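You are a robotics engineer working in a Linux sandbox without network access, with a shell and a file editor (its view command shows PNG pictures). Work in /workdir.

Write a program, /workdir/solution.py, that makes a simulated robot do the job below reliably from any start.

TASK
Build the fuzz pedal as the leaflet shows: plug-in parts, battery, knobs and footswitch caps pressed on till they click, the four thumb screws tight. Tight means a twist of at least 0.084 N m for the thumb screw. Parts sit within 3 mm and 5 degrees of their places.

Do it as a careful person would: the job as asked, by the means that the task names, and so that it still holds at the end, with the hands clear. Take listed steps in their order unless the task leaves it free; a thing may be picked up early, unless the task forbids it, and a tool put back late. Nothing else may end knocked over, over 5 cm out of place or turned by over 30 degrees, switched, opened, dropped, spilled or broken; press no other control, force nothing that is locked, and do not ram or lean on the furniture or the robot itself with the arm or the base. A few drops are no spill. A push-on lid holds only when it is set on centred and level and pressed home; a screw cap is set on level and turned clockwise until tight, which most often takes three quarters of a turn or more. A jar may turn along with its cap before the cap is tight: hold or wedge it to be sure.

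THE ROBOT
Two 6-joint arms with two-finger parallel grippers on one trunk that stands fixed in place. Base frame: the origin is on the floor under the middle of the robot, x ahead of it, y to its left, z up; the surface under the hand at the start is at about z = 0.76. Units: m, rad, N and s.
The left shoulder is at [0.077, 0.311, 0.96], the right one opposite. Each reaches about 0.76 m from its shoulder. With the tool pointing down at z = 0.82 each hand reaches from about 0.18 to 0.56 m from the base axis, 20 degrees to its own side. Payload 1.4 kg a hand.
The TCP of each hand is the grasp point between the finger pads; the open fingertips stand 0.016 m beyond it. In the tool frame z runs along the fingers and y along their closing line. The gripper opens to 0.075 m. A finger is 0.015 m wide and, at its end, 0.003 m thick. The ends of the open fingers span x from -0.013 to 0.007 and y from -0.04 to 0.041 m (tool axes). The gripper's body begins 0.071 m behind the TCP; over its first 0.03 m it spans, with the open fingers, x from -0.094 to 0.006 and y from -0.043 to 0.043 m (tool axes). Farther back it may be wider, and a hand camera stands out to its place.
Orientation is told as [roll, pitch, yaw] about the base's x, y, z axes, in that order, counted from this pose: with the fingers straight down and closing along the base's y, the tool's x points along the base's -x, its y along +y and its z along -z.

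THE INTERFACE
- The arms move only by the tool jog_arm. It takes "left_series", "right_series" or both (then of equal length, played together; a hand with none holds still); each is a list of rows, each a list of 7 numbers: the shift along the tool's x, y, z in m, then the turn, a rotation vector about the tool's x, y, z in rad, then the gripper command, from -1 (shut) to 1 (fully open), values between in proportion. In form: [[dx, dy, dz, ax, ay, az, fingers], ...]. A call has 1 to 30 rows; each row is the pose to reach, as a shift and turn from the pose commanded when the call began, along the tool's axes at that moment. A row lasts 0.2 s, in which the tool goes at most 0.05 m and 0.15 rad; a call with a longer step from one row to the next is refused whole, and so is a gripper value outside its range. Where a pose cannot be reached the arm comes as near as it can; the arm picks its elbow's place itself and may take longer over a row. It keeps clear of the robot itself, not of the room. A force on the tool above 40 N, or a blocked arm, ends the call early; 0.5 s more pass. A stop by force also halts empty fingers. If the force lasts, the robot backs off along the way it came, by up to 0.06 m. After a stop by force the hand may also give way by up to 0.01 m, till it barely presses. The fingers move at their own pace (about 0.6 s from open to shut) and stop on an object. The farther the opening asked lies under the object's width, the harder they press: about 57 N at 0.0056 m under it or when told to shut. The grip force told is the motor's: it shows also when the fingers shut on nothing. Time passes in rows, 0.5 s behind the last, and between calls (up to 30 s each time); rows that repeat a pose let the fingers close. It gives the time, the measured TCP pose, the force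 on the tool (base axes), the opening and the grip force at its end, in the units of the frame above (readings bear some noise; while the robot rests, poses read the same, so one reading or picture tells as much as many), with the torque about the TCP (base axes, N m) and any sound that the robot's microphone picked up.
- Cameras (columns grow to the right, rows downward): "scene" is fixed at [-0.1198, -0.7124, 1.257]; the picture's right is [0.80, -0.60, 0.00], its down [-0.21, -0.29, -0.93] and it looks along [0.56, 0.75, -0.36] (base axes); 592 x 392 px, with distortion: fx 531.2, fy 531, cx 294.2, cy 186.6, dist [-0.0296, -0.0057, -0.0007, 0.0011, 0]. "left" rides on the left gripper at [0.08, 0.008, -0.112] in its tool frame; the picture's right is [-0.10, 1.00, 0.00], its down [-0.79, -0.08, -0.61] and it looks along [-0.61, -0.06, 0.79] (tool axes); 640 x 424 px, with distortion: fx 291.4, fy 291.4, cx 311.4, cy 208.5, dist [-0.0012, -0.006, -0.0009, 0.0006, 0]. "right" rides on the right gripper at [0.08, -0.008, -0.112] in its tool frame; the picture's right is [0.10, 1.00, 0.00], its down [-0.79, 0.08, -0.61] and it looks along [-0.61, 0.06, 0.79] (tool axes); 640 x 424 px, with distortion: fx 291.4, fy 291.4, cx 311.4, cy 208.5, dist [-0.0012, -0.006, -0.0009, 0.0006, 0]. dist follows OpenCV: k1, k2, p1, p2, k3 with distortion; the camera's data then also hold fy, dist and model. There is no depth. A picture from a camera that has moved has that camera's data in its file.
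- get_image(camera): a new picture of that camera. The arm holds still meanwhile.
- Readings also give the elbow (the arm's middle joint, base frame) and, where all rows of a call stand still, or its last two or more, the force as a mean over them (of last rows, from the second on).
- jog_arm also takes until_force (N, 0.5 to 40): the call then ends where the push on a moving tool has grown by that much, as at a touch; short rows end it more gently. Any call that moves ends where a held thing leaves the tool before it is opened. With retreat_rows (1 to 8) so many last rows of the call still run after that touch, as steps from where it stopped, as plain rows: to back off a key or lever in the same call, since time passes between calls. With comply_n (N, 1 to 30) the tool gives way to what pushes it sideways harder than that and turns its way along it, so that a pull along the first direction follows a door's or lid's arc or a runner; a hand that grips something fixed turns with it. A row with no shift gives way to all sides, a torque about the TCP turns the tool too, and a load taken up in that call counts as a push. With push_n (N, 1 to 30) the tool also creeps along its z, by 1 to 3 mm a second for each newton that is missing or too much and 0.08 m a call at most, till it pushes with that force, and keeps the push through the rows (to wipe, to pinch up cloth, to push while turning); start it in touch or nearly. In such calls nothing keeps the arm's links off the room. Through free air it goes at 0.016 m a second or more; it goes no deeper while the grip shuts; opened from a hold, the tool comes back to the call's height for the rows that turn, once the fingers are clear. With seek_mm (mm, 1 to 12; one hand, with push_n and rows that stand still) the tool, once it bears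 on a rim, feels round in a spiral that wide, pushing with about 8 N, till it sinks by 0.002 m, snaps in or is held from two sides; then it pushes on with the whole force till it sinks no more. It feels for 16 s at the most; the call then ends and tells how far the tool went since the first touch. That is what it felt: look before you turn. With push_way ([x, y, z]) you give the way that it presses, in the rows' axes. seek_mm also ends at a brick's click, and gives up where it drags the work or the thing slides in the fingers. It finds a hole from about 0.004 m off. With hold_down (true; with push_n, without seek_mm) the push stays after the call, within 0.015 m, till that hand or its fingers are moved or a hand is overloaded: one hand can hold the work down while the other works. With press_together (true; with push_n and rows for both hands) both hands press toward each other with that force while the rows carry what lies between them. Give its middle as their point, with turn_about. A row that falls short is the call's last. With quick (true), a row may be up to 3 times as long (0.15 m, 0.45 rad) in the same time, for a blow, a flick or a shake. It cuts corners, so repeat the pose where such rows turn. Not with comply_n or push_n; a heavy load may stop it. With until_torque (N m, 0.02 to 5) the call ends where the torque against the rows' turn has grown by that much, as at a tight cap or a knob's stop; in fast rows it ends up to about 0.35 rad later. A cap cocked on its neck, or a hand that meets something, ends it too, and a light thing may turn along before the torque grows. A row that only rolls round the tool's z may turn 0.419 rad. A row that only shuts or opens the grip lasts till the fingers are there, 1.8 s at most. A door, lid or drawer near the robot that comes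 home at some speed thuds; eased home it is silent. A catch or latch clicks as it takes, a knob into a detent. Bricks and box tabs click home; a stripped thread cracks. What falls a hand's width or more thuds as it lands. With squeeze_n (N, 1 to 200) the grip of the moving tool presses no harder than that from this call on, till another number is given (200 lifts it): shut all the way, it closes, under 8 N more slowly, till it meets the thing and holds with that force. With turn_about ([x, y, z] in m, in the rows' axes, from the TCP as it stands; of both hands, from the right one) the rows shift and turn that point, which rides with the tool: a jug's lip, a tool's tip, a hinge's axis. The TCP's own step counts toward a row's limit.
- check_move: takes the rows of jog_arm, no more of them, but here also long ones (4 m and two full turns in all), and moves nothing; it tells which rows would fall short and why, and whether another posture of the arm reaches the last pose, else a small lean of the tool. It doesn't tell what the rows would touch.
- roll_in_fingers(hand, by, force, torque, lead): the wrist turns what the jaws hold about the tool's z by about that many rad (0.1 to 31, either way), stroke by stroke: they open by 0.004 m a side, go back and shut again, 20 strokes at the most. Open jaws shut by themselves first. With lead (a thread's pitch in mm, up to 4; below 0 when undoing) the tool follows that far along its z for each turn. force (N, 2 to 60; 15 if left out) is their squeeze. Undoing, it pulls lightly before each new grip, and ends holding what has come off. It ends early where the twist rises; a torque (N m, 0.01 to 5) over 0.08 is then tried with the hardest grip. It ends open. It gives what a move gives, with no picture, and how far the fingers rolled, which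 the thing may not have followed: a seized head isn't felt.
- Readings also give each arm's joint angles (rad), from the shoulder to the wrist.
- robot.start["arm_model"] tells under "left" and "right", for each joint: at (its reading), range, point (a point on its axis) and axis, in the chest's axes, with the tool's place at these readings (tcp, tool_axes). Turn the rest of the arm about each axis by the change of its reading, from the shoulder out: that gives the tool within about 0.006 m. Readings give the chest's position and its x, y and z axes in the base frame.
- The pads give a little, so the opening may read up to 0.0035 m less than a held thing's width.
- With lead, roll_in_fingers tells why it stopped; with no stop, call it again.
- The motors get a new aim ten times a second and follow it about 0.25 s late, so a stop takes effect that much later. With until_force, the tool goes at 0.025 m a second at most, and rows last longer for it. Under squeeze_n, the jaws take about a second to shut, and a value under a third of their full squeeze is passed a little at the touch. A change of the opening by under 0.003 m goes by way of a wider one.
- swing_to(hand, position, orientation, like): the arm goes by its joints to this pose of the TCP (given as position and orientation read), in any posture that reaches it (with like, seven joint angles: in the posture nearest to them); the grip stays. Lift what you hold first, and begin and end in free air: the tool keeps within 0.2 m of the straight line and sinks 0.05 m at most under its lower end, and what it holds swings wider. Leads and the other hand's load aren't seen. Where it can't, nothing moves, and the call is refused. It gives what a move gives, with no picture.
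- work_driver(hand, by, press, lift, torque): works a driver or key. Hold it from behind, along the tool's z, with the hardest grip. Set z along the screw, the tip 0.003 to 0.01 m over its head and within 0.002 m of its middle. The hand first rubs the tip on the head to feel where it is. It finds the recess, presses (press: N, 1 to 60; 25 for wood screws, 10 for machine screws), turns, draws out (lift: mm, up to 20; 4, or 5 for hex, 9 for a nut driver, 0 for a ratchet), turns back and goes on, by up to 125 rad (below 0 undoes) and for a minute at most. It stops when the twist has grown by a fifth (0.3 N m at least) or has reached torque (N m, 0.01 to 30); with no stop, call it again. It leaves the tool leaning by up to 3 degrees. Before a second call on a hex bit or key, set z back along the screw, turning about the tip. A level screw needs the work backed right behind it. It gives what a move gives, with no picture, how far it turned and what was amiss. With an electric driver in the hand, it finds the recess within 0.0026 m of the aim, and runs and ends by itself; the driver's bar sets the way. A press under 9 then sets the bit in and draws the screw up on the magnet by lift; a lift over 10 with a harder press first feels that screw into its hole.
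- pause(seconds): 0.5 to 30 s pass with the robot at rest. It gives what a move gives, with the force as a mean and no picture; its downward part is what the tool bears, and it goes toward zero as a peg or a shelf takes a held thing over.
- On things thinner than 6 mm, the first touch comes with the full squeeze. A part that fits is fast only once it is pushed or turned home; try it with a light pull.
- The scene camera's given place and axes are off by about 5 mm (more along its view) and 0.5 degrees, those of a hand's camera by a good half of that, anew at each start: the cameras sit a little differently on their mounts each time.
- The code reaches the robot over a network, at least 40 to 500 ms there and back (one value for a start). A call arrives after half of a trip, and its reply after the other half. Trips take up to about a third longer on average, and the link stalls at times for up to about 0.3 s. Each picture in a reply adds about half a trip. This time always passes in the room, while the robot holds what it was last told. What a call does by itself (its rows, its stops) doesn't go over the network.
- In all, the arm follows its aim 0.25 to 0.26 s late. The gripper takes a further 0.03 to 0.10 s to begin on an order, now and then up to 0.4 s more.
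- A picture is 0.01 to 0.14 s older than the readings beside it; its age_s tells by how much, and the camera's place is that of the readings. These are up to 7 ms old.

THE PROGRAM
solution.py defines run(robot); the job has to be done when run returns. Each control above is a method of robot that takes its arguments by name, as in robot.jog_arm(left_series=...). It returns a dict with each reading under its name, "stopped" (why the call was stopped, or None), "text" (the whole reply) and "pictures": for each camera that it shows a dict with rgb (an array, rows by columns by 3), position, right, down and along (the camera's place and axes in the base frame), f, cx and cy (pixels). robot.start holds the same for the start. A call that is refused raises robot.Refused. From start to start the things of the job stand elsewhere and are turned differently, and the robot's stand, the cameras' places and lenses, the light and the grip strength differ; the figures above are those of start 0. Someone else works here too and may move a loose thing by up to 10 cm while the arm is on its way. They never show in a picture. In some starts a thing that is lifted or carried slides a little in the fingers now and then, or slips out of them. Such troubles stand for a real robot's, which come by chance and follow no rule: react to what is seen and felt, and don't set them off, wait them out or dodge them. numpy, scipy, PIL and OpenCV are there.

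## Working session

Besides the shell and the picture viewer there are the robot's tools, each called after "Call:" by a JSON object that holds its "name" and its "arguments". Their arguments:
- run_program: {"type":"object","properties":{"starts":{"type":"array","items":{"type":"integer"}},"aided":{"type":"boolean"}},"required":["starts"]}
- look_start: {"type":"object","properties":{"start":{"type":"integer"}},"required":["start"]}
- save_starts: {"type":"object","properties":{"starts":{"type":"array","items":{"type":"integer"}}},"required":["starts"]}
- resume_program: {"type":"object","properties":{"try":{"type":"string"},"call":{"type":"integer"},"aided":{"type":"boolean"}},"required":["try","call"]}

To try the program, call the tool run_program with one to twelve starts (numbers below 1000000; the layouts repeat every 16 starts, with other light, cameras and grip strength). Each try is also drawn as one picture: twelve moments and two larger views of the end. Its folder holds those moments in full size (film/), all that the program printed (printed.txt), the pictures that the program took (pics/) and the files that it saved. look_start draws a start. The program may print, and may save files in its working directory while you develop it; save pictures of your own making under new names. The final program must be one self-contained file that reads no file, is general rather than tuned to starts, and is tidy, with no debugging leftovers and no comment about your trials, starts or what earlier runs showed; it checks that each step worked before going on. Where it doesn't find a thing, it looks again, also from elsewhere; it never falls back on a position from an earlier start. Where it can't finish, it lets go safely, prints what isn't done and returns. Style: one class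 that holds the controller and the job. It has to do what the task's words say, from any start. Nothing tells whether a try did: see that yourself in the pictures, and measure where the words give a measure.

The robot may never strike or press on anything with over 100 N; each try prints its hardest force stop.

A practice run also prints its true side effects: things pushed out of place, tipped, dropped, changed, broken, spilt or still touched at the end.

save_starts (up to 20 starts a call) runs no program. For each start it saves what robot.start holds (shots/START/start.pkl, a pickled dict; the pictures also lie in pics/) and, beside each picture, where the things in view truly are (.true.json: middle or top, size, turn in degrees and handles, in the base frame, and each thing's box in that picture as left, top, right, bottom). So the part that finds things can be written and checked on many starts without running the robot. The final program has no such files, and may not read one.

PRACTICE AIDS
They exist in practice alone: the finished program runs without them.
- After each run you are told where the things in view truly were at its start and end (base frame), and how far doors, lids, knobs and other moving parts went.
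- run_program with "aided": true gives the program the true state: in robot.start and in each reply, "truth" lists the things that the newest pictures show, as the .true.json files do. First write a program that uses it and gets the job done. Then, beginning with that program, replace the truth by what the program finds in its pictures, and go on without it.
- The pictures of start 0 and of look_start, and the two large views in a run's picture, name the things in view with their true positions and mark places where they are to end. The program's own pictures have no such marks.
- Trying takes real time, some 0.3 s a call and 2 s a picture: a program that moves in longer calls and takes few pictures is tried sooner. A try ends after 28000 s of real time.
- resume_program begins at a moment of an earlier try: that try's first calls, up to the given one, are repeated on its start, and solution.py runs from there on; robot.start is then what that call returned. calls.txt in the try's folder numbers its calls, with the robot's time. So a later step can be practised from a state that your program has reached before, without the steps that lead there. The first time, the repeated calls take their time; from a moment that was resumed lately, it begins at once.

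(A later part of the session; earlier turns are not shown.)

Call:
{"name": "run_program", "arguments": {"starts": [0,3,9,10,2,5,7]}}

```text
start 0: the program ran to its end; ended at 883 s after 443 calls; force stops 0; side effects: none; picture: runs/019_start0/film.png
truly, at the start (base frame, m): circuit board middle [0.618, 0.178, 0.817], turned -90.0 degrees; pedal face panel middle [0.589, -0.217, 0.805], turned -93.0 degrees; transistor middle [0.478, 0.139, 0.793], turned -103.0 degrees; transistor middle [0.553, 0.208, 0.793], turned -160.0 degrees; capacitor middle [0.552, 0.09, 0.795], turned -123.0 degrees; capacitor middle [0.589, 0.256, 0.795], turned 116.0 degrees; amplifier chip middle [0.559, 0.134, 0.791], turned 69.0 degrees; relay middle [0.613, 0.101, 0.794], turned 38.0 degrees; pedal battery middle [0.489, 0.194, 0.8], turned 18.0 degrees; thumb screw middle [0.464, -0.138, 0.796], turned 177.0 degrees; thumb screw middle [0.461, -0.186, 0.796], turned 177.0 degrees; thumb screw middle [0.465, -0.253, 0.795], turned 28.0 degrees; thumb screw middle [0.456, -0.282, 0.796], turned 177.0 degrees; pedal knob middle [0.503, -0.14, 0.794], turned -93.0 degrees; pedal knob middle [0.499, -0.212, 0.794], turned -43.0 degrees; pedal knob middle [0.495, -0.284, 0.794], turned 7.0 degrees
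truly, at the end (base frame, m): circuit board middle [0.374, 0.013, 0.792], turned -90.0 degrees; pedal face panel middle [0.589, -0.217, 0.805], turned -93.0 degrees; transistor middle [0.351, -0.018, 0.781], turned -18.0 degrees; transistor middle [0.351, 0.044, 0.781], turned 89.0 degrees; capacitor middle [0.374, -0.018, 0.784], turned -111.0 degrees; capacitor middle [0.374, 0.044, 0.784], turned 80.0 degrees; amplifier chip middle [0.351, 0.013, 0.78], turned 90.0 degrees; relay middle [0.374, 0.013, 0.783], turned 90.0 degrees; pedal battery middle [0.318, 0.013, 0.775], turned -90.0 degrees; thumb screw middle [0.464, -0.138, 0.796], turned 177.0 degrees; thumb screw middle [0.461, -0.186, 0.796], turned 177.0 degrees; thumb screw middle [0.465, -0.253, 0.795], turned 28.0 degrees; thumb screw middle [0.456, -0.282, 0.796], turned 177.0 degrees; pedal knob middle [0.503, -0.14, 0.794], turned -93.0 degrees; pedal knob middle [0.499, -0.212, 0.794], turned -43.0 degrees; pedal knob middle [0.495, -0.284, 0.794], turned 7.0 degrees
boar 39, capa 42, capa 34, chip 88, rela 44, tran 39, tran 72, batt 35

start 3: the program ran to its end; ended at 1306 s after 547 calls; force stops 0; side effects: none; picture: runs/019_start3/film.png
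truly, at the start (base frame, m): circuit board middle [0.618, 0.178, 0.817], turned -90.0 degrees; pedal face panel middle [0.606, -0.218, 0.805], turned -90.0 degrees; transistor middle [0.473, 0.18, 0.793], turned -140.0 degrees; transistor middle [0.538, 0.167, 0.793], turned 104.0 degrees; capacitor middle [0.564, 0.151, 0.795], turned 32.0 degrees; capacitor middle [0.463, 0.101, 0.791], turned -77.0 degrees; amplifier chip middle [0.625, 0.261, 0.791], turned -164.0 degrees; relay middle [0.592, 0.1, 0.794], turned -109.0 degrees; pedal battery middle [0.538, 0.218, 0.795], turned -86.0 degrees; thumb screw middle [0.477, -0.146, 0.796], turned -180.0 degrees; thumb screw middle [0.477, -0.194, 0.796], turned -180.0 degrees; thumb screw middle [0.463, -0.221, 0.795], turned 92.0 degrees; thumb screw middle [0.477, -0.29, 0.796], turned -180.0 degrees; pedal knob middle [0.516, -0.146, 0.794], turned -90.0 degrees; pedal knob middle [0.516, -0.218, 0.794], turned -40.0 degrees; pedal knob middle [0.516, -0.29, 0.794], turned 10.0 degrees
truly, at the end (base frame, m): circuit board middle [0.378, 0.016, 0.792], turned -90.0 degrees; pedal face panel middle [0.606, -0.218, 0.805], turned -90.0 degrees; transistor middle [0.355, -0.016, 0.781], turned -131.0 degrees; capacitor middle [0.378, 0.046, 0.783], turned 94.0 degrees; capacitor middle [0.375, 0.197, 0.765], turned 89.0 degrees; amplifier chip middle [0.355, 0.015, 0.78], turned 90.0 degrees; relay middle [0.378, 0.015, 0.783], turned -90.0 degrees; pedal battery middle [0.322, 0.016, 0.775], turned -90.0 degrees; thumb screw middle [0.477, -0.146, 0.796], turned -180.0 degrees; thumb screw middle [0.477, -0.194, 0.796], turned -180.0 degrees; thumb screw middle [0.463, -0.221, 0.795], turned 92.0 degrees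; thumb screw middle [0.477, -0.29, 0.796], turned -180.0 degrees; pedal knob middle [0.516, -0.146, 0.794], turned -90.0 degrees; pedal knob middle [0.516, -0.218, 0.794], turned -40.0 degrees; pedal knob middle [0.516, -0.29, 0.794], turned 10.0 degrees; footswitch cap middle [0.516, -0.182, 0.791], turned -90.0 degrees
boar 36, capacitor FAILED, capa 40, chip 35, rela 43, tran 40, tran 50, batt 39

start 9: the program ran to its end; ended at 796 s after 376 calls; force stops 1, the hardest at 40 N; side effects: none; picture: runs/019_start9/film.png
truly, at the start (base frame, m): circuit board middle [0.618, 0.178, 0.817], turned -90.0 degrees; pedal face panel middle [0.606, -0.218, 0.805], turned -90.0 degrees; transistor middle [0.573, 0.255, 0.793], turned -40.0 degrees; transistor middle [0.498, 0.232, 0.791], turned 160.0 degrees; capacitor middle [0.477, 0.253, 0.795], turned 175.0 degrees; capacitor middle [0.542, 0.094, 0.795], turned -89.0 degrees; amplifier chip middle [0.622, 0.257, 0.791], turned 163.0 degrees; relay middle [0.52, 0.138, 0.794], turned -109.0 degrees; pedal battery middle [0.533, 0.231, 0.795], turned -74.0 degrees; thumb screw middle [0.477, -0.146, 0.796], turned -180.0 degrees; thumb screw middle [0.477, -0.194, 0.796], turned -180.0 degrees; thumb screw middle [0.477, -0.242, 0.796], turned -180.0 degrees; thumb screw middle [0.477, -0.29, 0.796], turned -180.0 degrees; pedal knob middle [0.516, -0.146, 0.794], turned -90.0 degrees; pedal knob middle [0.516, -0.218, 0.794], turned -40.0 degrees; pedal knob middle [0.516, -0.29, 0.794], turned 10.0 degrees
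truly, at the end (base frame, m): circuit board middle [0.373, 0.021, 0.792], turned -91.0 degrees; pedal face panel middle [0.606, -0.218, 0.805], turned -90.0 degrees; transistor middle [0.35, 0.053, 0.781], turned -42.0 degrees; transistor middle [0.373, 0.214, 0.765], turned 164.0 degrees; capacitor middle [0.373, -0.01, 0.783], turned 98.0 degrees; capacitor middle [0.373, 0.052, 0.783], turned 72.0 degrees; amplifier chip middle [0.35, 0.022, 0.779], turned 89.0 degrees; relay middle [0.373, 0.021, 0.783], turned 90.0 degrees; pedal battery middle [0.317, 0.022, 0.775], turned -90.0 degrees; thumb screw middle [0.477, -0.146, 0.796], turned -180.0 degrees; thumb screw middle [0.477, -0.194, 0.796], turned -180.0 degrees; thumb screw middle [0.477, -0.242, 0.796], turned -180.0 degrees; thumb screw middle [0.477, -0.29, 0.796], turned -180.0 degrees; pedal knob middle [0.516, -0.146, 0.794], turned -90.0 degrees; pedal knob middle [0.516, -0.218, 0.794], turned -40.0 degrees; pedal knob middle [0.516, -0.29, 0.794], turned 10.0 degrees
boar 36, capa 34, capa 37, chip 37, rela 51, transistor FAILED, tran 32, batt 42

start 10: the program ran to its end; ended at 1733 s after 807 calls; force stops 0; side effects: none; picture: runs/019_start10/film.png
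truly, at the start (base frame, m): circuit board middle [0.618, 0.178, 0.817], turned -90.0 degrees; pedal face panel middle [0.603, -0.21, 0.805], turned -88.0 degrees; transistor middle [0.573, 0.101, 0.793], turned -72.0 degrees; transistor middle [0.504, 0.15, 0.793], turned -93.0 degrees; capacitor middle [0.646, 0.1, 0.795], turned -48.0 degrees; capacitor middle [0.466, 0.097, 0.795], turned 30.0 degrees; amplifier chip middle [0.543, 0.104, 0.791], turned 18.0 degrees; relay middle [0.556, 0.161, 0.796], turned -125.0 degrees; pedal battery middle [0.538, 0.218, 0.795], turned -86.0 degrees; thumb screw middle [0.471, -0.143, 0.796], turned -178.0 degrees; thumb screw middle [0.473, -0.191, 0.796], turned -178.0 degrees; thumb screw middle [0.467, -0.227, 0.795], turned 59.0 degrees; thumb screw middle [0.476, -0.287, 0.796], turned -178.0 degrees; pedal knob middle [0.51, -0.142, 0.794], turned -88.0 degrees; pedal knob middle [0.513, -0.213, 0.794], turned -38.0 degrees; pedal knob middle [0.515, -0.285, 0.794], turned 12.0 degrees
truly, at the end (base frame, m): circuit board middle [0.362, 0.023, 0.795], turned -90.0 degrees; pedal face panel middle [0.603, -0.21, 0.805], turned -88.0 degrees; transistor middle [0.29, 0.17, 0.767], turned -84.0 degrees; transistor middle [0.506, 0.105, 0.791], turned -114.0 degrees; capacitor middle [0.36, -0.008, 0.787], turned -144.0 degrees; amplifier chip middle [0.358, 0.199, 0.766], turned 113.0 degrees; relay middle [0.309, 0.277, 0.769], turned 124.0 degrees; pedal battery middle [0.31, 0.019, 0.775], turned -90.0 degrees; thumb screw middle [0.471, -0.143, 0.796], turned -178.0 degrees; thumb screw middle [0.473, -0.191, 0.796], turned -178.0 degrees; thumb screw middle [0.467, -0.227, 0.795], turned 59.0 degrees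; thumb screw middle [0.476, -0.287, 0.796], turned -178.0 degrees; pedal knob middle [0.51, -0.142, 0.794], turned -88.0 degrees; pedal knob middle [0.513, -0.213, 0.794], turned -38.0 degrees; pedal knob middle [0.515, -0.285, 0.794], turned 12.0 degrees; footswitch cap middle [0.511, -0.177, 0.791], turned -88.0 degrees
boar 36, capa 35, capa 36, chip FAILED, relay FAILED, transistor FAILED, transistor FAILED, batt 71

start 2: the program ran to its end; ended at 1659 s after 638 calls; force stops 0; side effects: none; picture: runs/019_start2/film.png
truly, at the start (base frame, m): circuit board middle [0.618, 0.178, 0.817], turned -90.0 degrees; pedal face panel middle [0.606, -0.218, 0.805], turned -90.0 degrees; transistor middle [0.489, 0.246, 0.794], turned -90.0 degrees; transistor middle [0.489, 0.144, 0.794], turned -90.0 degrees; capacitor middle [0.555, 0.09, 0.795], turned 70.0 degrees; capacitor middle [0.609, 0.106, 0.795], turned -58.0 degrees; amplifier chip middle [0.645, 0.264, 0.791], turned -127.0 degrees; relay middle [0.538, 0.13, 0.795], turned -90.0 degrees; pedal battery middle [0.536, 0.232, 0.795], turned -40.0 degrees; thumb screw middle [0.477, -0.146, 0.796], turned -180.0 degrees; thumb screw middle [0.477, -0.194, 0.796], turned -180.0 degrees; thumb screw middle [0.477, -0.242, 0.796], turned -180.0 degrees; thumb screw middle [0.477, -0.29, 0.796], turned -180.0 degrees; pedal knob middle [0.516, -0.146, 0.794], turned -90.0 degrees; pedal knob middle [0.516, -0.218, 0.794], turned -40.0 degrees; pedal knob middle [0.516, -0.29, 0.794], turned 10.0 degrees
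truly, at the end (base frame, m): circuit board middle [0.378, -0.081, 0.792], turned -89.0 degrees; pedal face panel middle [0.36, -0.082, 0.803], turned -89.0 degrees; transistor middle [0.489, 0.144, 0.794], turned -90.0 degrees; capacitor middle [0.555, 0.09, 0.795], turned 70.0 degrees; capacitor middle [0.609, 0.106, 0.795], turned -58.0 degrees; amplifier chip middle [0.645, 0.264, 0.791], turned -127.0 degrees; relay middle [0.538, 0.13, 0.795], turned -90.0 degrees; pedal battery middle [0.536, 0.232, 0.795], turned -40.0 degrees; thumb screw middle [0.307, -0.019, 0.804], turned 29.0 degrees; thumb screw middle [0.412, -0.145, 0.804], turned 82.0 degrees; thumb screw middle [0.409, -0.016, 0.804], turned 71.0 degrees; thumb screw middle [0.31, -0.148, 0.804], turned 50.0 degrees; pedal knob middle [0.401, -0.117, 0.809], turned -91.0 degrees; pedal knob middle [0.4, -0.081, 0.809], turned -88.0 degrees; pedal knob middle [0.399, -0.045, 0.809], turned -87.0 degrees; footswitch cap middle [0.33, -0.124, 0.814], turned 33.0 degrees
boar 55, pane 81, scre 57, scre 52, scre 54, scre 48, knob 33, knob 50, knob 38, cap 35, cap 44

start 5: the program ran to its end; ended at 1954 s after 646 calls; force stops 0; side effects: none; picture: runs/019_start5/film.png
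truly, at the start (base frame, m): circuit board middle [0.618, 0.178, 0.817], turned -90.0 degrees; pedal face panel middle [0.593, -0.21, 0.805], turned -89.0 degrees; transistor middle [0.525, 0.172, 0.793], turned -65.0 degrees; transistor middle [0.521, 0.102, 0.793], turned -74.0 degrees; capacitor middle [0.493, 0.264, 0.795], turned 156.0 degrees; capacitor middle [0.629, 0.265, 0.795], turned 141.0 degrees; amplifier chip middle [0.488, 0.114, 0.798], turned -99.0 degrees; relay middle [0.561, 0.131, 0.794], turned 30.0 degrees; pedal battery middle [0.538, 0.218, 0.795], turned -86.0 degrees; thumb screw middle [0.463, -0.14, 0.796], turned -179.0 degrees; thumb screw middle [0.464, -0.188, 0.796], turned -179.0 degrees; thumb screw middle [0.464, -0.236, 0.796], turned -179.0 degrees; thumb screw middle [0.465, -0.284, 0.796], turned -179.0 degrees; pedal knob middle [0.502, -0.139, 0.794], turned -89.0 degrees; pedal knob middle [0.503, -0.211, 0.794], turned -39.0 degrees; pedal knob middle [0.504, -0.283, 0.794], turned 11.0 degrees
truly, at the end (base frame, m): circuit board middle [0.379, -0.089, 0.792], turned -85.0 degrees; pedal face panel middle [0.36, -0.09, 0.803], turned -84.0 degrees; transistor middle [0.525, 0.172, 0.793], turned -65.0 degrees; transistor middle [0.521, 0.102, 0.793], turned -74.0 degrees; capacitor middle [0.629, 0.265, 0.795], turned 141.0 degrees; amplifier chip middle [0.488, 0.114, 0.798], turned -99.0 degrees; relay middle [0.561, 0.131, 0.794], turned 30.0 degrees; pedal battery middle [0.538, 0.218, 0.795], turned -86.0 degrees; thumb screw middle [0.315, -0.158, 0.804], turned -5.0 degrees; thumb screw middle [0.405, -0.021, 0.804], turned 102.0 degrees; thumb screw middle [0.417, -0.149, 0.804], turned 124.0 degrees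; thumb screw middle [0.303, -0.03, 0.804], turned 51.0 degrees; pedal knob middle [0.398, -0.051, 0.809], turned -86.0 degrees; pedal knob middle [0.404, -0.123, 0.809], turned -85.0 degrees; pedal knob middle [0.402, -0.073, 0.808], turned 152.0 degrees; footswitch cap middle [0.326, -0.051, 0.814], turned -115.0 degrees
boar 38, pane 36, scre 59, scre 52, scre 51, scre 48, knob 43, knob FAILED, knob 36, cap 43, cap 35

start 7: the program ran to its end; ended at 295 s after 147 calls; force stops 0; side effects: none; picture: runs/019_start7/film.png
truly, at the start (base frame, m): circuit board middle [0.618, 0.178, 0.817], turned -90.0 degrees; pedal face panel middle [0.6, -0.216, 0.805], turned -89.0 degrees; transistor middle [0.654, 0.102, 0.793], turned -108.0 degrees; transistor middle [0.592, 0.099, 0.793], turned 157.0 degrees; capacitor middle [0.467, 0.137, 0.795], turned 93.0 degrees; capacitor middle [0.489, 0.11, 0.796], turned -90.0 degrees; amplifier chip middle [0.537, 0.163, 0.791], turned 55.0 degrees; relay middle [0.557, 0.11, 0.794], turned -155.0 degrees; pedal battery middle [0.538, 0.218, 0.795], turned -86.0 degrees; thumb screw middle [0.47, -0.146, 0.796], turned -179.0 degrees; thumb screw middle [0.471, -0.194, 0.796], turned -179.0 degrees; thumb screw middle [0.471, -0.242, 0.796], turned -179.0 degrees; thumb screw middle [0.472, -0.29, 0.796], turned -179.0 degrees; pedal knob middle [0.509, -0.146, 0.794], turned -89.0 degrees; pedal knob middle [0.51, -0.218, 0.794], turned -39.0 degrees; pedal knob middle [0.511, -0.29, 0.794], turned 11.0 degrees
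truly, at the end (base frame, m): circuit board middle [0.379, 0.022, 0.792], turned -90.0 degrees; pedal face panel middle [0.6, -0.216, 0.805], turned -89.0 degrees; transistor middle [0.654, 0.102, 0.793], turned -109.0 degrees; transistor middle [0.592, 0.099, 0.793], turned 157.0 degrees; capacitor middle [0.467, 0.137, 0.795], turned 92.0 degrees; capacitor middle [0.489, 0.11, 0.796], turned -90.0 degrees; amplifier chip middle [0.537, 0.163, 0.791], turned 55.0 degrees; relay middle [0.557, 0.11, 0.794], turned -155.0 degrees; pedal battery middle [0.538, 0.218, 0.795], turned -86.0 degrees; thumb screw middle [0.47, -0.146, 0.796], turned -179.0 degrees; thumb screw middle [0.471, -0.194, 0.796], turned -179.0 degrees; thumb screw middle [0.471, -0.242, 0.796], turned -179.0 degrees; thumb screw middle [0.472, -0.29, 0.796], turned -179.0 degrees; pedal knob middle [0.509, -0.146, 0.794], turned -89.0 degrees; pedal knob middle [0.51, -0.218, 0.794], turned -39.0 degrees; pedal knob middle [0.511, -0.29, 0.794], turned 11.0 degrees
boar 82, the panel tray is not to be seen
```

```bash
cd /workdir/runs; sed -n '/CK board/,/===== screw 3/p' 019_start2/log.txt | cut -c1-420
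```

```text
 103 CK board
 107 outline panel True [ 596.12 -216.19  789.93] yaw -0.5 tilt 0.0
 121 outline panel tray False 
 121 outline panel tray False 
 121 outline panel tray False 
 121 outline panel tray True [ 550.42 -219.37  783.48] yaw -0.6 tilt 0.0
 121 cand cap 64 s0.84 c0.94 [507.0 -255.6 783.8] t0 [64, 53, 53]
 121 cand cap 53 s0.76 c0.95 [507.4 -183.4 784.6] t0 [53, 38, 25]
 121 cand knob 49 s0.75 c0.71 [507.8 -147.1 784.6] t1 [49, 45, 42]
 121 cand knob 45 s0.73 c0.65 [507.6 -219.5 784.0] t1 [42, 38, 31]
 121 cand knob 38 s0.74 c0.45 [507.0 -291.8 783.5] t0 [31, 15, 15]
 121 cand screw 50 s0.67 c0.72 [467.7 -292.0 784.1] t1 [50, 42, 42]
 121 cand screw 42 s0.61 c0.72 [468.7 -146.8 785.0] t0 [42, 42, 41]
 121 cand screw 42 s0.68 c0.70 [467.8 -243.5 784.5] t2 [41, 36, 36]
 121 cand screw 36 s0.65 c0.63 [468.4 -195.2 784.7] t1 [36, 18, 15]
 123 outline enclosure True [339.11  26.37 759.74] yaw -0.1 tilt 0.1
 128 tour enclosure s0.79 n241 u3.7 ; enclosure s0.47 n357 u3.5 [340.41  28.38 759.27] yaw -0.2 tilt 0.1
 128 plan enclosure direct contact [-57.5 -0.0 29.0] w 3.0 lean 0 0
 133 gripped 2.7 pre: enclosure s0.55 n279 u4.6 calls 5
 141 outline enclosure True [355.5  -83.13 759.14] yaw 1.0 tilt 0.0
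 146 tour enclosure s0.79 n234 u3.1 ; enclosure s0.61 n340 u5.4 [356.57 -82.24 760.8 ] yaw 1.1 tilt 0.1
 146 CK right
 146 ===== panel 0 cpu 52
 148 plan panel direct contact [0.0 0.0 13.9] w 59.4 lean 23 22
 154 gripped 59.1 pre: panel s0.66 n313 u5.0 calls 6
 156 lifted 59.1 panel s0.65 n274 u0.6 [9.1 -0.1 21.0]
 158  aim enclosure s0.68 n86 u2.4 panel s0.72 n273 u0.5 [-4.0 -1.3 25.0][-0.5 1.0 0.2]
 166  lined 8 [0.7 0.2 19.6][-0.0 -0.1 0.0]
 167  aim enclosure s0.73 n82 u3.5 panel s0.72 n273 u0.1 [1.0 0.2 19.8][-0.0 -0.2 0.1]
 174  lined 7 [-1.6 -1.1 18.7][-0.3 0.5 -0.1]
 175   down [-2.0 -1.4 11.6][-0.3 0.4 -0.1] [-0.2 0.4 -0.3]
 175 ENTERED panel
 176   down [-2.0 -1.6 4.9][-0.3 0.4 -0.1] [-1.5 0.0 7.2]
 185 sits False [-1.3 -2.8 5.6][-0.4 0.4 -0.2] panel s0.66 n234 u5.6 ; panel s0.65 n290 u4.7
Setback: the panel does not lie flat in its place.
 191 plan panel direct contact [-0.0 0.0 14.2] w 59.4 lean 1 0
 198 gripped 59.2 pre: panel s0.66 n284 u12.0 calls 7
 200 lifted 59.2 panel s0.73 n250 u0.8 [-2.4 0.2 22.9]
 202  aim enclosure s0.81 n84 u1.9 panel s0.73 n251 u0.2 [-0.2 -0.9 26.1][-0.2 0.2 -0.0]
 210  lined 8 [0.6 0.5 20.2][0.2 -0.1 0.1]
 211  aim enclosure s0.80 n84 u1.1 panel s0.72 n251 u0.1 [0.7 0.4 20.3][0.3 -0.1 0.1]
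 216  lined 5 [-0.3 -0.1 18.1][0.2 0.1 0.0]
 217 ENTERED panel
 218   down [-0.4 0.4 0.7][0.0 0.2 0.1] [-0.8 -0.5 3.0]
 227 sits True [-0.1 -0.8 1.1][0.6 -1.0 0.1] panel s0.66 n237 u4.8 ; panel s0.67 n291 u3.8
 227 CK panel
 227 ===== screw 1 cpu 57
 233 cand screw 30 s0.58 c0.67 [467.9 -292.2 785.1] t2 [29, 29, 28]
 233 plan screw direct contact [0.0 0.0 16.2] w 12.6 lean 2 1
 246 gripped 11.3 pre: screw s0.76 n41 u1.3 calls 13
 248 lifted 11.2 screw unseen [-0.2 -0.0 29.3]
 250  aim panel s0.64 n124 u4.4 screw unseen [-2.7 0.2 20.1][-0.1 0.5 -0.1]
 257  lined 7 [0.0 0.2 13.2][-0.0 -0.2 3.2]
 258  aim panel s0.65 n105 u4.0 screw unseen [0.2 0.2 13.0][-0.1 -0.2 3.2]
 263  lined 5 [0.1 -0.2 11.6][-0.4 0.2 -5.0]
 264   down [0.3 0.3 5.3][-0.0 0.2 -0.1] [-0.7 -1.0 2.6]
 264 ENTERED screw
 265   push 5 [0.5 0.3 5.2][-0.0 0.2 0.0] [0.2 0.0 3.5]
 266   push 1 [0.1 0.1 5.3][-0.0 0.3 0.0] [-2.1 -1.4 -1.4]
 268 ROLL {'by': 6, 'force': 15, 'torque': 0.13, 'lead': 0.7} [-1.2 -3.3 0.5][0.2 0.8 -111.1] [3.3 0.7 0.4] 11.9 J6 2.05 t 579.5 | fingers rolled: 1.623 | strokes: 5 | stopped: the arm has no room for the strokes | {'stopped': 'the arm has no room for the strokes', 'fingers rolled': 1.623, 'strokes': 5}
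 270 ROLL {'by': 20, 'force': 15, 'torque': 0.13, 'lead': 0.7} [-0.2 -3.9 -2.3][0.4 0.1 -90.8] [3.6 1.7 -0.6] 11.9 J6 1.68 t 604.3 | fingers rolled: 0.262 | strokes: 3 | stopped: the arm has no room for the strokes | {'stopped': 'the arm has no room for the strokes', 'fingers rolled': 0.262, 'strokes': 3}
 272 ROLL {'by': 20, 'force': 15, 'torque': 0.13, 'lead': 0.7} [-0.9 -1.2 -4.0][0.9 1.0 -99.8] [1.8 0.8 0.3] 12.0 J6 1.84 t 634.8 | fingers rolled: 0.262 | strokes: 3 | stopped: the arm has no room for the strokes | {'stopped': 'the arm has no room for the strokes', 'fingers rolled': 0.262, 'strokes': 3}
 274 ROLL {'by': 20, 'force': 15, 'torque': 0.13, 'lead': 0.7} [0.8 -0.4 -5.5][1.2 1.0 -97.6] [-0.1 -0.5 0.9] 11.8 J6 1.81 t 659.7 | fingers rolled: 0.244 | strokes: 3 | stopped: the arm has no room for the strokes | {'stopped': 'the arm has no room for the strokes', 'fingers rolled': 0.244, 'strokes': 3}
 284 sits False [1.8 1.0 3.5][-0.8 -4.8 -98.4] screw s0.45 n34 u4.4 ; screw s0.70 n38 u15.1
 284 CK screw
 284 ===== screw 2 cpu 61
 290 cand screw 33 s0.64 c0.72 [468.0 -243.1 786.6] t4 [33, 33, 32]
 290 plan screw direct contact [0.0 0.0 16.2] w 12.6 lean 4 0
 297 gripped 11.2 pre: screw s0.80 n40 u2.2 calls 7
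 299 lifted 11.2 screw unseen [-0.5 -0.0 27.9]
 301  aim panel s0.66 n267 u4.6 screw unseen [-2.1 -0.3 19.3][-0.2 0.7 0.1]
 306  lined 5 [-0.2 -0.0 13.5][-0.2 0.1 -0.2]
 307  aim panel s0.64 n272 u2.8 screw unseen [0.0 0.4 13.7][-0.1 0.0 -0.1]
 312  lined 5 [-0.0 0.3 11.4][-0.1 0.1 0.2]
 313   down [-0.3 0.1 7.0][-0.1 -0.0 -0.0] [2.9 1.2 0.5]
 314   !! None the right tool went since the first touch: [-0.0001, 0.0001, -0.0004]
 314 SEEK [0.1 1.2 2.3][0.6 -0.8 -0.5] [4.1 1.5 8.8]
 316   push 5 [-0.3 0.7 2.9][0.5 -0.8 -0.6] [1.9 1.5 4.4]
 317   push 1 [-0.5 0.9 3.4][0.6 -0.7 -0.6] [0.5 0.1 0.2]
 319 ROLL {'by': 6, 'force': 15, 'torque': 0.13, 'lead': 0.7} [-0.0 -2.5 -1.8][0.0 0.2 -54.5] [3.5 1.6 1.3] 11.4 J6 2.05 t 785.2 | fingers rolled: 0.576 | strokes: 4 | stopped: the arm has no room for the strokes | {'stopped': 'the arm has no room for the strokes', 'fingers rolled': 0.576, 'strokes': 4}
 321 ROLL {'by': 20, 'force': 15, 'torque': 0.13, 'lead': 0.7} [1.4 -4.7 -1.6][0.4 0.3 -55.2] [1.9 1.8 -0.3] 11.4 J6 2.05 t 807.9 | fingers rolled: 0.052 | strokes: 3 | stopped: the arm has no room for the strokes | {'stopped': 'the arm has no room for the strokes', 'fingers rolled': 0.052, 'strokes': 3}
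 323 ROLL {'by': 20, 'force': 15, 'torque': 0.13, 'lead': 0.7} [1.2 -5.7 -1.6][0.9 0.7 -55.5] [3.2 2.0 -0.4] 11.3 J6 2.05 t 830.9 | fingers rolled: 0.052 | strokes: 3 | stopped: the arm has no room for the strokes | {'stopped': 'the arm has no room for the strokes', 'fingers rolled': 0.052, 'strokes': 3}
 325 ROLL {'by': 20, 'force': 15, 'torque': 0.13, 'lead': 0.7} [1.7 -8.2 -2.1][0.9 0.8 -55.6] [3.4 2.4 0.1] 11.1 J6 2.05 t 854.5 | fingers rolled: 0.052 | strokes: 3 | stopped: the arm has no room for the strokes | {'stopped': 'the arm has no room for the strokes', 'fingers rolled': 0.052, 'strokes': 3}
 336 sits True [0.3 -1.6 -1.1][-4.9 2.2 -56.3] screw s0.92 n26 u7.1 ; screw s0.39 n28 u2.2
 336 CK screw
 336 ===== screw 3 cpu 66
```

```bash
cd /workdir/runs; sed -n '/===== screw 3/,$p' 019_start2/log.txt | sed 's/| {.stopped.*//' | cut -c1-230; ls 019_start2/film
```

```text
 336 ===== screw 3 cpu 66
 343 cand screw 33 s0.63 c0.71 [469.1 -194.0 785.9] t2 [33, 31, 14]
 343 plan screw direct contact [0.0 0.0 16.2] w 12.6 lean 2 0
 355 gripped 11.3 pre: screw s0.51 n41 u1.1 calls 12
 357 lifted 11.3 screw unseen [2.4 0.0 30.8]
 359  aim panel s0.63 n256 u2.4 screw unseen [-1.4 -0.9 20.3][-0.2 0.6 0.0]
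 361  lined 2 [0.2 0.1 13.4][0.2 0.1 1.1]
 362  aim panel s0.63 n250 u1.9 screw unseen [0.1 0.1 13.3][0.2 0.2 1.1]
 369  lined 7 [0.3 0.5 11.6][0.6 0.5 4.0]
 370   down [-0.7 -0.3 6.2][0.1 0.1 0.3] [-0.1 -0.7 0.6]
 370 ENTERED screw
 371   push 5 [-0.7 0.2 3.4][0.2 0.1 0.4] [-1.3 -1.4 1.9]
 372   push 1 [-0.7 0.1 3.4][0.2 0.1 0.4] [0.8 -0.3 0.3]
 374 ROLL {'by': 6, 'force': 15, 'torque': 0.13, 'lead': 0.7} [0.8 -1.0 -6.8][-0.1 3.6 -161.4] [2.6 1.1 -0.3] 11.7 J6 2.05 t 974.4 | fingers rolled: 2.496 | strokes: 5 | stopped: the arm has no room for the strokes 
 376 ROLL {'by': 20, 'force': 15, 'torque': 0.13, 'lead': 0.7} [-0.6 -2.0 -5.5][0.3 3.9 -160.2] [2.0 0.0 1.1] 11.6 J6 2.03 t 998.5 | fingers rolled: 0.052 | strokes: 3 | stopped: the arm has no room for the strokes 
 378 ROLL {'by': 20, 'force': 15, 'torque': 0.13, 'lead': 0.7} [-0.0 -2.8 -4.8][-0.6 3.9 -160.4] [0.9 -0.5 1.6] 11.6 J6 2.03 t 1021.9 | fingers rolled: 0.052 | strokes: 3 | stopped: the arm has no room for the strokes 
 380 ROLL {'by': 20, 'force': 15, 'torque': 0.13, 'lead': 0.7} [0.6 -3.6 -4.8][1.2 3.3 -140.8] [2.6 0.9 -0.2] 11.7 J6 1.67 t 1047.3 | fingers rolled: 0.262 | strokes: 3 | stopped: the arm has no room for the strokes 
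 390 sits False [-0.7 -1.1 -2.4][-0.7 6.1 -140.8] screw s0.32 n26 u4.6 ; screw s0.55 n26 u2.9
 390 CK screw
 390 ===== screw 4 cpu 71
 397 cand screw 33 s0.62 c0.75 [468.4 -145.4 786.5] t2 [33, 31, 10]
 397 plan screw direct contact [0.0 0.0 16.2] w 12.6 lean 2 1
 402 gripped 11.5 pre: screw s0.59 n40 u0.4 calls 5
 404 lifted 11.5 screw unseen [-0.2 -0.0 28.6]
 406  aim panel s0.64 n145 u4.5 screw unseen [-0.7 -1.0 20.5][-0.1 0.3 -0.4]
 407  lined 1 [-0.1 -0.0 13.6][0.0 0.3 0.1]
 408  aim panel s0.64 n145 u3.3 screw unseen [-0.1 -0.0 13.5][0.0 0.4 0.1]
 415  lined 7 [-0.6 -0.6 9.8][-0.3 0.6 0.4]
 416   down [0.8 -0.1 7.4][0.1 -0.1 -0.2] [0.9 1.1 0.3]
 417   !! None the right tool went since the first touch: [0.0, 0.0001, -0.0003]
 417 SEEK [2.1 -0.6 3.4][0.1 -2.2 -0.7] [0.3 2.6 7.9]
 419   push 5 [1.7 -1.0 4.1][0.0 -2.1 -0.7] [0.1 0.7 5.1]
 420   push 1 [2.1 -0.9 4.6][0.1 -2.3 -0.7] [-0.9 0.6 1.2]
 422 ROLL {'by': 6, 'force': 15, 'torque': 0.13, 'lead': 0.7} [-1.6 -0.6 -1.2][-0.9 0.1 143.1] [2.4 1.9 1.1] 11.8 J6 1.92 t 1177.6 | fingers rolled: 3.752 | strokes: 5 | stopped: the arm has no room for the strokes 
 424 ROLL {'by': 20, 'force': 15, 'torque': 0.13, 'lead': 0.7} [-1.8 -0.8 -0.6][-0.6 -0.3 155.6] [1.7 2.4 -0.2] 12.0 J6 1.68 t 1201.9 | fingers rolled: 0.052 | strokes: 3 | stopped: the arm has no room for the strokes 
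 426 ROLL {'by': 20, 'force': 15, 'torque': 0.13, 'lead': 0.7} [-2.1 0.9 -3.3][-0.4 -0.9 149.8] [0.7 2.4 -0.6] 12.1 J6 1.8 t 1226.2 | fingers rolled: 0.052 | strokes: 3 | stopped: the arm has no room for the strokes 
 428 ROLL {'by': 20, 'force': 15, 'torque': 0.13, 'lead': 0.7} [-3.6 1.2 -3.4][-0.4 -0.9 141.7] [1.2 0.3 1.4] 12.0 J6 1.95 t 1250.4 | fingers rolled: 0.052 | strokes: 3 | stopped: the arm has no room for the strokes 
 438 sits False [-0.4 0.2 4.8][3.7 1.4 141.9] screw s0.94 n26 u4.8 ; screw s0.70 n39 u7.1
 438 CK screw
 438 ===== knob 5 cpu 76
 445 cand knob 26 s0.62 c0.37 [506.9 -291.1 785.4] t0 [25, 25, 25]
 445 pointer True 96.7
 445 plan knob direct contact [0.0 0.0 11.1] w 20.4 lean 0 1
 452 gripped 18.5 pre: knob s0.80 n39 u1.7 calls 7
 454 lifted 18.5 knob unseen [-1.6 -0.0 19.2]
 457  aim board unseen knob unseen [-0.7 -0.4 24.9][-0.2 -0.2 -0.2]
 459  lined 2 [0.1 -0.1 16.2][0.0 -0.0 -0.1]
 460  aim board unseen knob unseen [0.3 0.1 16.4][0.1 -0.1 -0.1]
 464  lined 4 [0.3 0.1 15.3][0.0 -0.2 -0.4]
 465   down [0.8 0.1 8.3][-0.1 -0.1 0.1] [-1.0 0.0 1.4]
 466   down [1.0 0.1 -0.4][-0.1 -0.0 0.1] [1.3 1.2 2.7]
 467   !! None heard: snap
 467   push 7 [1.5 -0.2 -1.8][-0.2 -0.2 0.1] [-0.5 0.3 5.3]
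 468   push 1 [1.3 0.2 -1.1][-0.1 -0.1 0.1] [2.4 -0.1 2.0]
 468 ENTERED knob
 471 CK knob
 471 ===== knob 6 cpu 79
 479 cand knob 34 s0.73 c0.46 [507.8 -218.3 785.6] t2 [34, 34, 33]
 479 pointer True 50.2
 479 plan knob direct contact [0.0 0.0 11.1] w 20.4 lean 2 1
 486 gripped 18.1 pre: knob s0.82 n39 u1.7 calls 7
 488 lifted 18.1 knob unseen [-1.4 0.0 20.4]
 490  aim board unseen knob unseen [0.9 -0.3 24.2][0.1 0.6 0.0]
 493  lined 3 [-0.0 -0.1 16.5][0.5 0.4 0.3]
 494  aim board unseen knob unseen [0.3 -0.0 16.3][0.6 0.7 0.3]
 495  lined 1 [-0.1 0.1 15.1][0.5 0.8 0.2]
 496   down [0.0 -0.9 9.0][0.1 0.1 -0.1] [2.8 1.3 0.8]
 497   down [0.2 -0.7 7.7][0.1 -0.0 -0.1] [2.1 1.0 6.9]
 498   push 7 [0.1 -0.6 7.6][0.2 0.0 -0.1] [0.4 0.7 7.0]
 499   push 10 [0.3 -0.7 7.2][0.1 -0.0 -0.2] [-2.0 -1.0 10.0]
 500   push 13 [-0.2 -0.8 6.0][0.2 -0.0 -0.2] [-2.4 -2.1 11.3]
 501   push 16 [0.1 -0.8 5.9][0.2 -0.1 -0.2] [-1.6 -0.8 15.3]
 502   push 20 [0.1 -0.7 5.1][0.2 -0.1 -0.2] [-0.7 0.1 18.4]
 503   push 24 [0.4 -0.6 4.5][0.3 -0.2 -0.2] [1.4 1.2 23.6]
 504   push 28 [-0.0 -0.8 3.3][0.3 -0.2 -0.2] [-1.4 -0.2 25.6]
 505   push 1 [0.2 -0.7 7.7][0.3 -0.3 -0.2] [0.5 1.3 3.6]
 506   down [1.5 0.3 14.5][0.5 -0.5 -0.2] [0.8 0.7 -1.7]
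 507  aim board unseen knob unseen [1.7 0.2 14.3][0.5 -0.4 -0.2]
 508  lined 1 [0.2 -0.1 15.0][0.5 -0.0 -0.1]
 509   down [0.6 -0.4 8.7][0.0 0.0 -0.1] [0.1 0.5 0.6]
 510   down [0.3 -0.5 6.9][0.1 -0.0 -0.1] [-0.6 0.1 7.7]
 511   push 7 [0.2 -0.5 6.9][0.1 0.0 -0.1] [1.0 -0.1 7.0]
 512   push 10 [0.4 -0.6 6.5][0.1 -0.1 -0.0] [0.5 -0.2 9.4]
 513   push 13 [0.5 -0.3 6.3][0.2 -0.1 -0.0] [-1.7 0.0 10.9]
 514   push 16 [0.6 -0.3 5.6][0.2 -0.2 -0.0] [1.9 1.1 15.8]
 515   push 20 [0.4 -0.4 4.4][0.2 -0.2 -0.0] [-0.7 -0.4 19.4]
 516   push 24 [0.4 -0.4 3.9][0.3 -0.3 -0.0] [1.0 1.2 23.7]
 517   push 28 [0.7 -0.2 3.6][0.4 -0.4 -0.0] [-2.0 -0.5 25.3]
 518   !! None heard: snap
 518   push 1 [1.6 0.2 -2.4][0.3 -0.4 -0.0] [-0.9 -0.5 -1.8]
 518 ENTERED knob
 521 CK knob
 521 ===== knob 7 cpu 82
 529 cand knob 39 s0.74 c0.56 [507.5 -145.5 785.9] t2 [39, 38, 38]
 529 pointer True 2.5
 529 plan knob direct contact [0.0 0.0 11.1] w 20.4 lean 2 1
 537 gripped 18.3 pre: knob s0.81 n39 u3.3 calls 8
 539 lifted 18.3 knob unseen [-1.6 -0.0 19.1]
 541  aim board unseen knob unseen [-0.2 0.2 24.2][-0.3 0.2 -0.1]
 543  lined 2 [-0.2 0.1 17.3][-0.0 0.1 0.1]
 544  aim board unseen knob unseen [-0.1 -0.1 17.5][0.0 0.1 -0.3]
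 552  lined 8 [0.3 0.0 14.4][0.3 -0.3 1.7]
 553   down [0.9 -0.6 9.6][-0.1 -0.3 -0.5] [0.3 -0.3 1.1]
 554   down [1.9 -0.2 -0.4][-0.1 -0.3 -0.4] [0.2 0.6 1.6]
 555   !! None heard: snap
 555   push 7 [1.5 -1.0 -2.2][-0.2 -0.4 -0.4] [-1.6 0.3 5.0]
 556   push 1 [1.3 -1.0 -2.1][-0.2 -0.4 -0.4] [-2.8 -0.7 0.4]
 556 ENTERED knob
 559 CK knob
 559 ===== cap 8 cpu 85
 566 cand cap 48 s0.68 c0.96 [507.1 -254.6 784.9] t1 [47, 47, 47]
 566 plan cap direct contact [0.0 0.0 7.6] w 21.6 lean 7 8
 572 gripped 19.3 pre: cap s0.74 n40 u1.5 calls 6
 574 lifted 19.3 cap unseen [2.6 -0.0 19.1]
 576  aim panel s0.62 n186 u11.8 cap unseen [-2.6 2.6 17.5][-0.0 -0.7 0.1]
 579  lined 3 [-0.1 0.1 11.3][-0.2 -0.3 -1.8]
 580  aim panel s0.64 n169 u5.3 cap unseen [1.0 -0.4 11.3][-0.3 -0.6 -1.8]
 585  lined 5 [0.1 0.2 9.8][-0.5 -0.3 -4.7]
 586   down [-0.5 -0.3 2.0][-0.1 0.2 -0.0] [-0.9 -0.6 0.7]
 587   down [-0.4 -0.1 0.9][-0.1 0.2 -0.0] [-0.8 0.3 3.5]
 588   push 7 [-0.3 -0.8 0.4][-0.3 0.2 -0.0] [0.8 -0.1 5.6]
 589   push 10 [-0.5 -0.9 -0.1][-0.3 0.2 -0.0] [-1.6 -0.9 8.8]
 590   !! None heard: snap
 590   push 13 [-0.7 -1.0 -1.1][-0.3 0.2 -0.1] [-0.6 -0.3 10.3]
 591   push 1 [-0.7 -0.7 -0.5][-0.2 0.2 -0.1] [0.6 -0.5 0.6]
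 591 ENTERED cap
 594 CK cap
 594 ===== cap 9 cpu 90
 602 cand cap 47 s0.73 c0.91 [508.1 -182.2 786.3] t2 [46, 46, 30]
 602 plan cap direct contact [0.0 0.0 6.9] w 21.6 lean 5 8
 613 gripped 20.0 pre: cap s0.78 n39 u1.8 calls 11
 615 lifted 20.0 cap unseen [5.6 0.0 18.3]
 617  aim panel s0.56 n141 u3.4 cap unseen [1.6 2.9 20.9][0.2 -0.5 0.2]
 619  lined 2 [0.3 -0.1 11.0][-0.4 -0.3 -2.5]
 620  aim panel s0.69 n98 u3.8 cap unseen [0.4 0.1 11.1][-0.4 -0.4 -2.5]
 621  lined 1 [-0.3 -0.1 9.2][-0.5 -0.1 -1.8]
 622   down [1.0 0.4 6.4][-0.3 -0.2 -0.5] [1.6 1.7 5.0]
 623   push 7 [0.6 0.4 5.9][-0.4 -0.0 -0.5] [0.3 0.3 4.4]
 624   push 10 [0.3 0.5 5.5][-0.3 0.1 -0.4] [-2.3 -0.8 8.0]
 625   push 13 [0.0 0.2 5.1][-0.4 0.1 -0.4] [0.8 0.3 12.2]
 626   push 16 [-0.1 0.2 4.9][-0.3 0.1 -0.4] [-0.3 -0.3 14.5]
 627   push 1 [0.6 -0.1 6.0][-0.5 -0.0 -0.4] [-0.9 -0.8 3.6]
 628   down [0.6 -0.2 10.6][-0.5 -0.1 -0.4] [-0.4 -0.4 -1.7]
 629  aim panel s0.62 n102 u3.7 cap unseen [1.0 0.1 10.8][-0.4 -0.2 -0.4]
 631  lined 2 [-0.1 -0.2 8.6][-0.6 0.2 -0.4]
 632   down [1.1 0.6 6.4][-0.3 -0.1 -0.1] [-1.2 -0.8 3.6]
 633   push 7 [0.8 0.6 6.2][-0.3 -0.0 -0.2] [-0.6 -1.1 5.2]
 634   !! None heard: snap
 634   push 10 [-1.1 -0.3 -0.5][-0.7 0.8 -0.0] [2.7 0.1 5.4]
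 635   push 1 [-0.7 -0.6 -0.5][-0.8 0.7 -0.0] [-0.1 -0.4 0.0]
 635 ENTERED cap
 638 CK cap
00_0s.png
01_57s.png
02_112s.png
03_162s.png
04_234s.png
05_332s.png
06_522s.png
07_758s.png
08_974s.png
09_1178s.png
10_1462s.png
11_1659s.png
```

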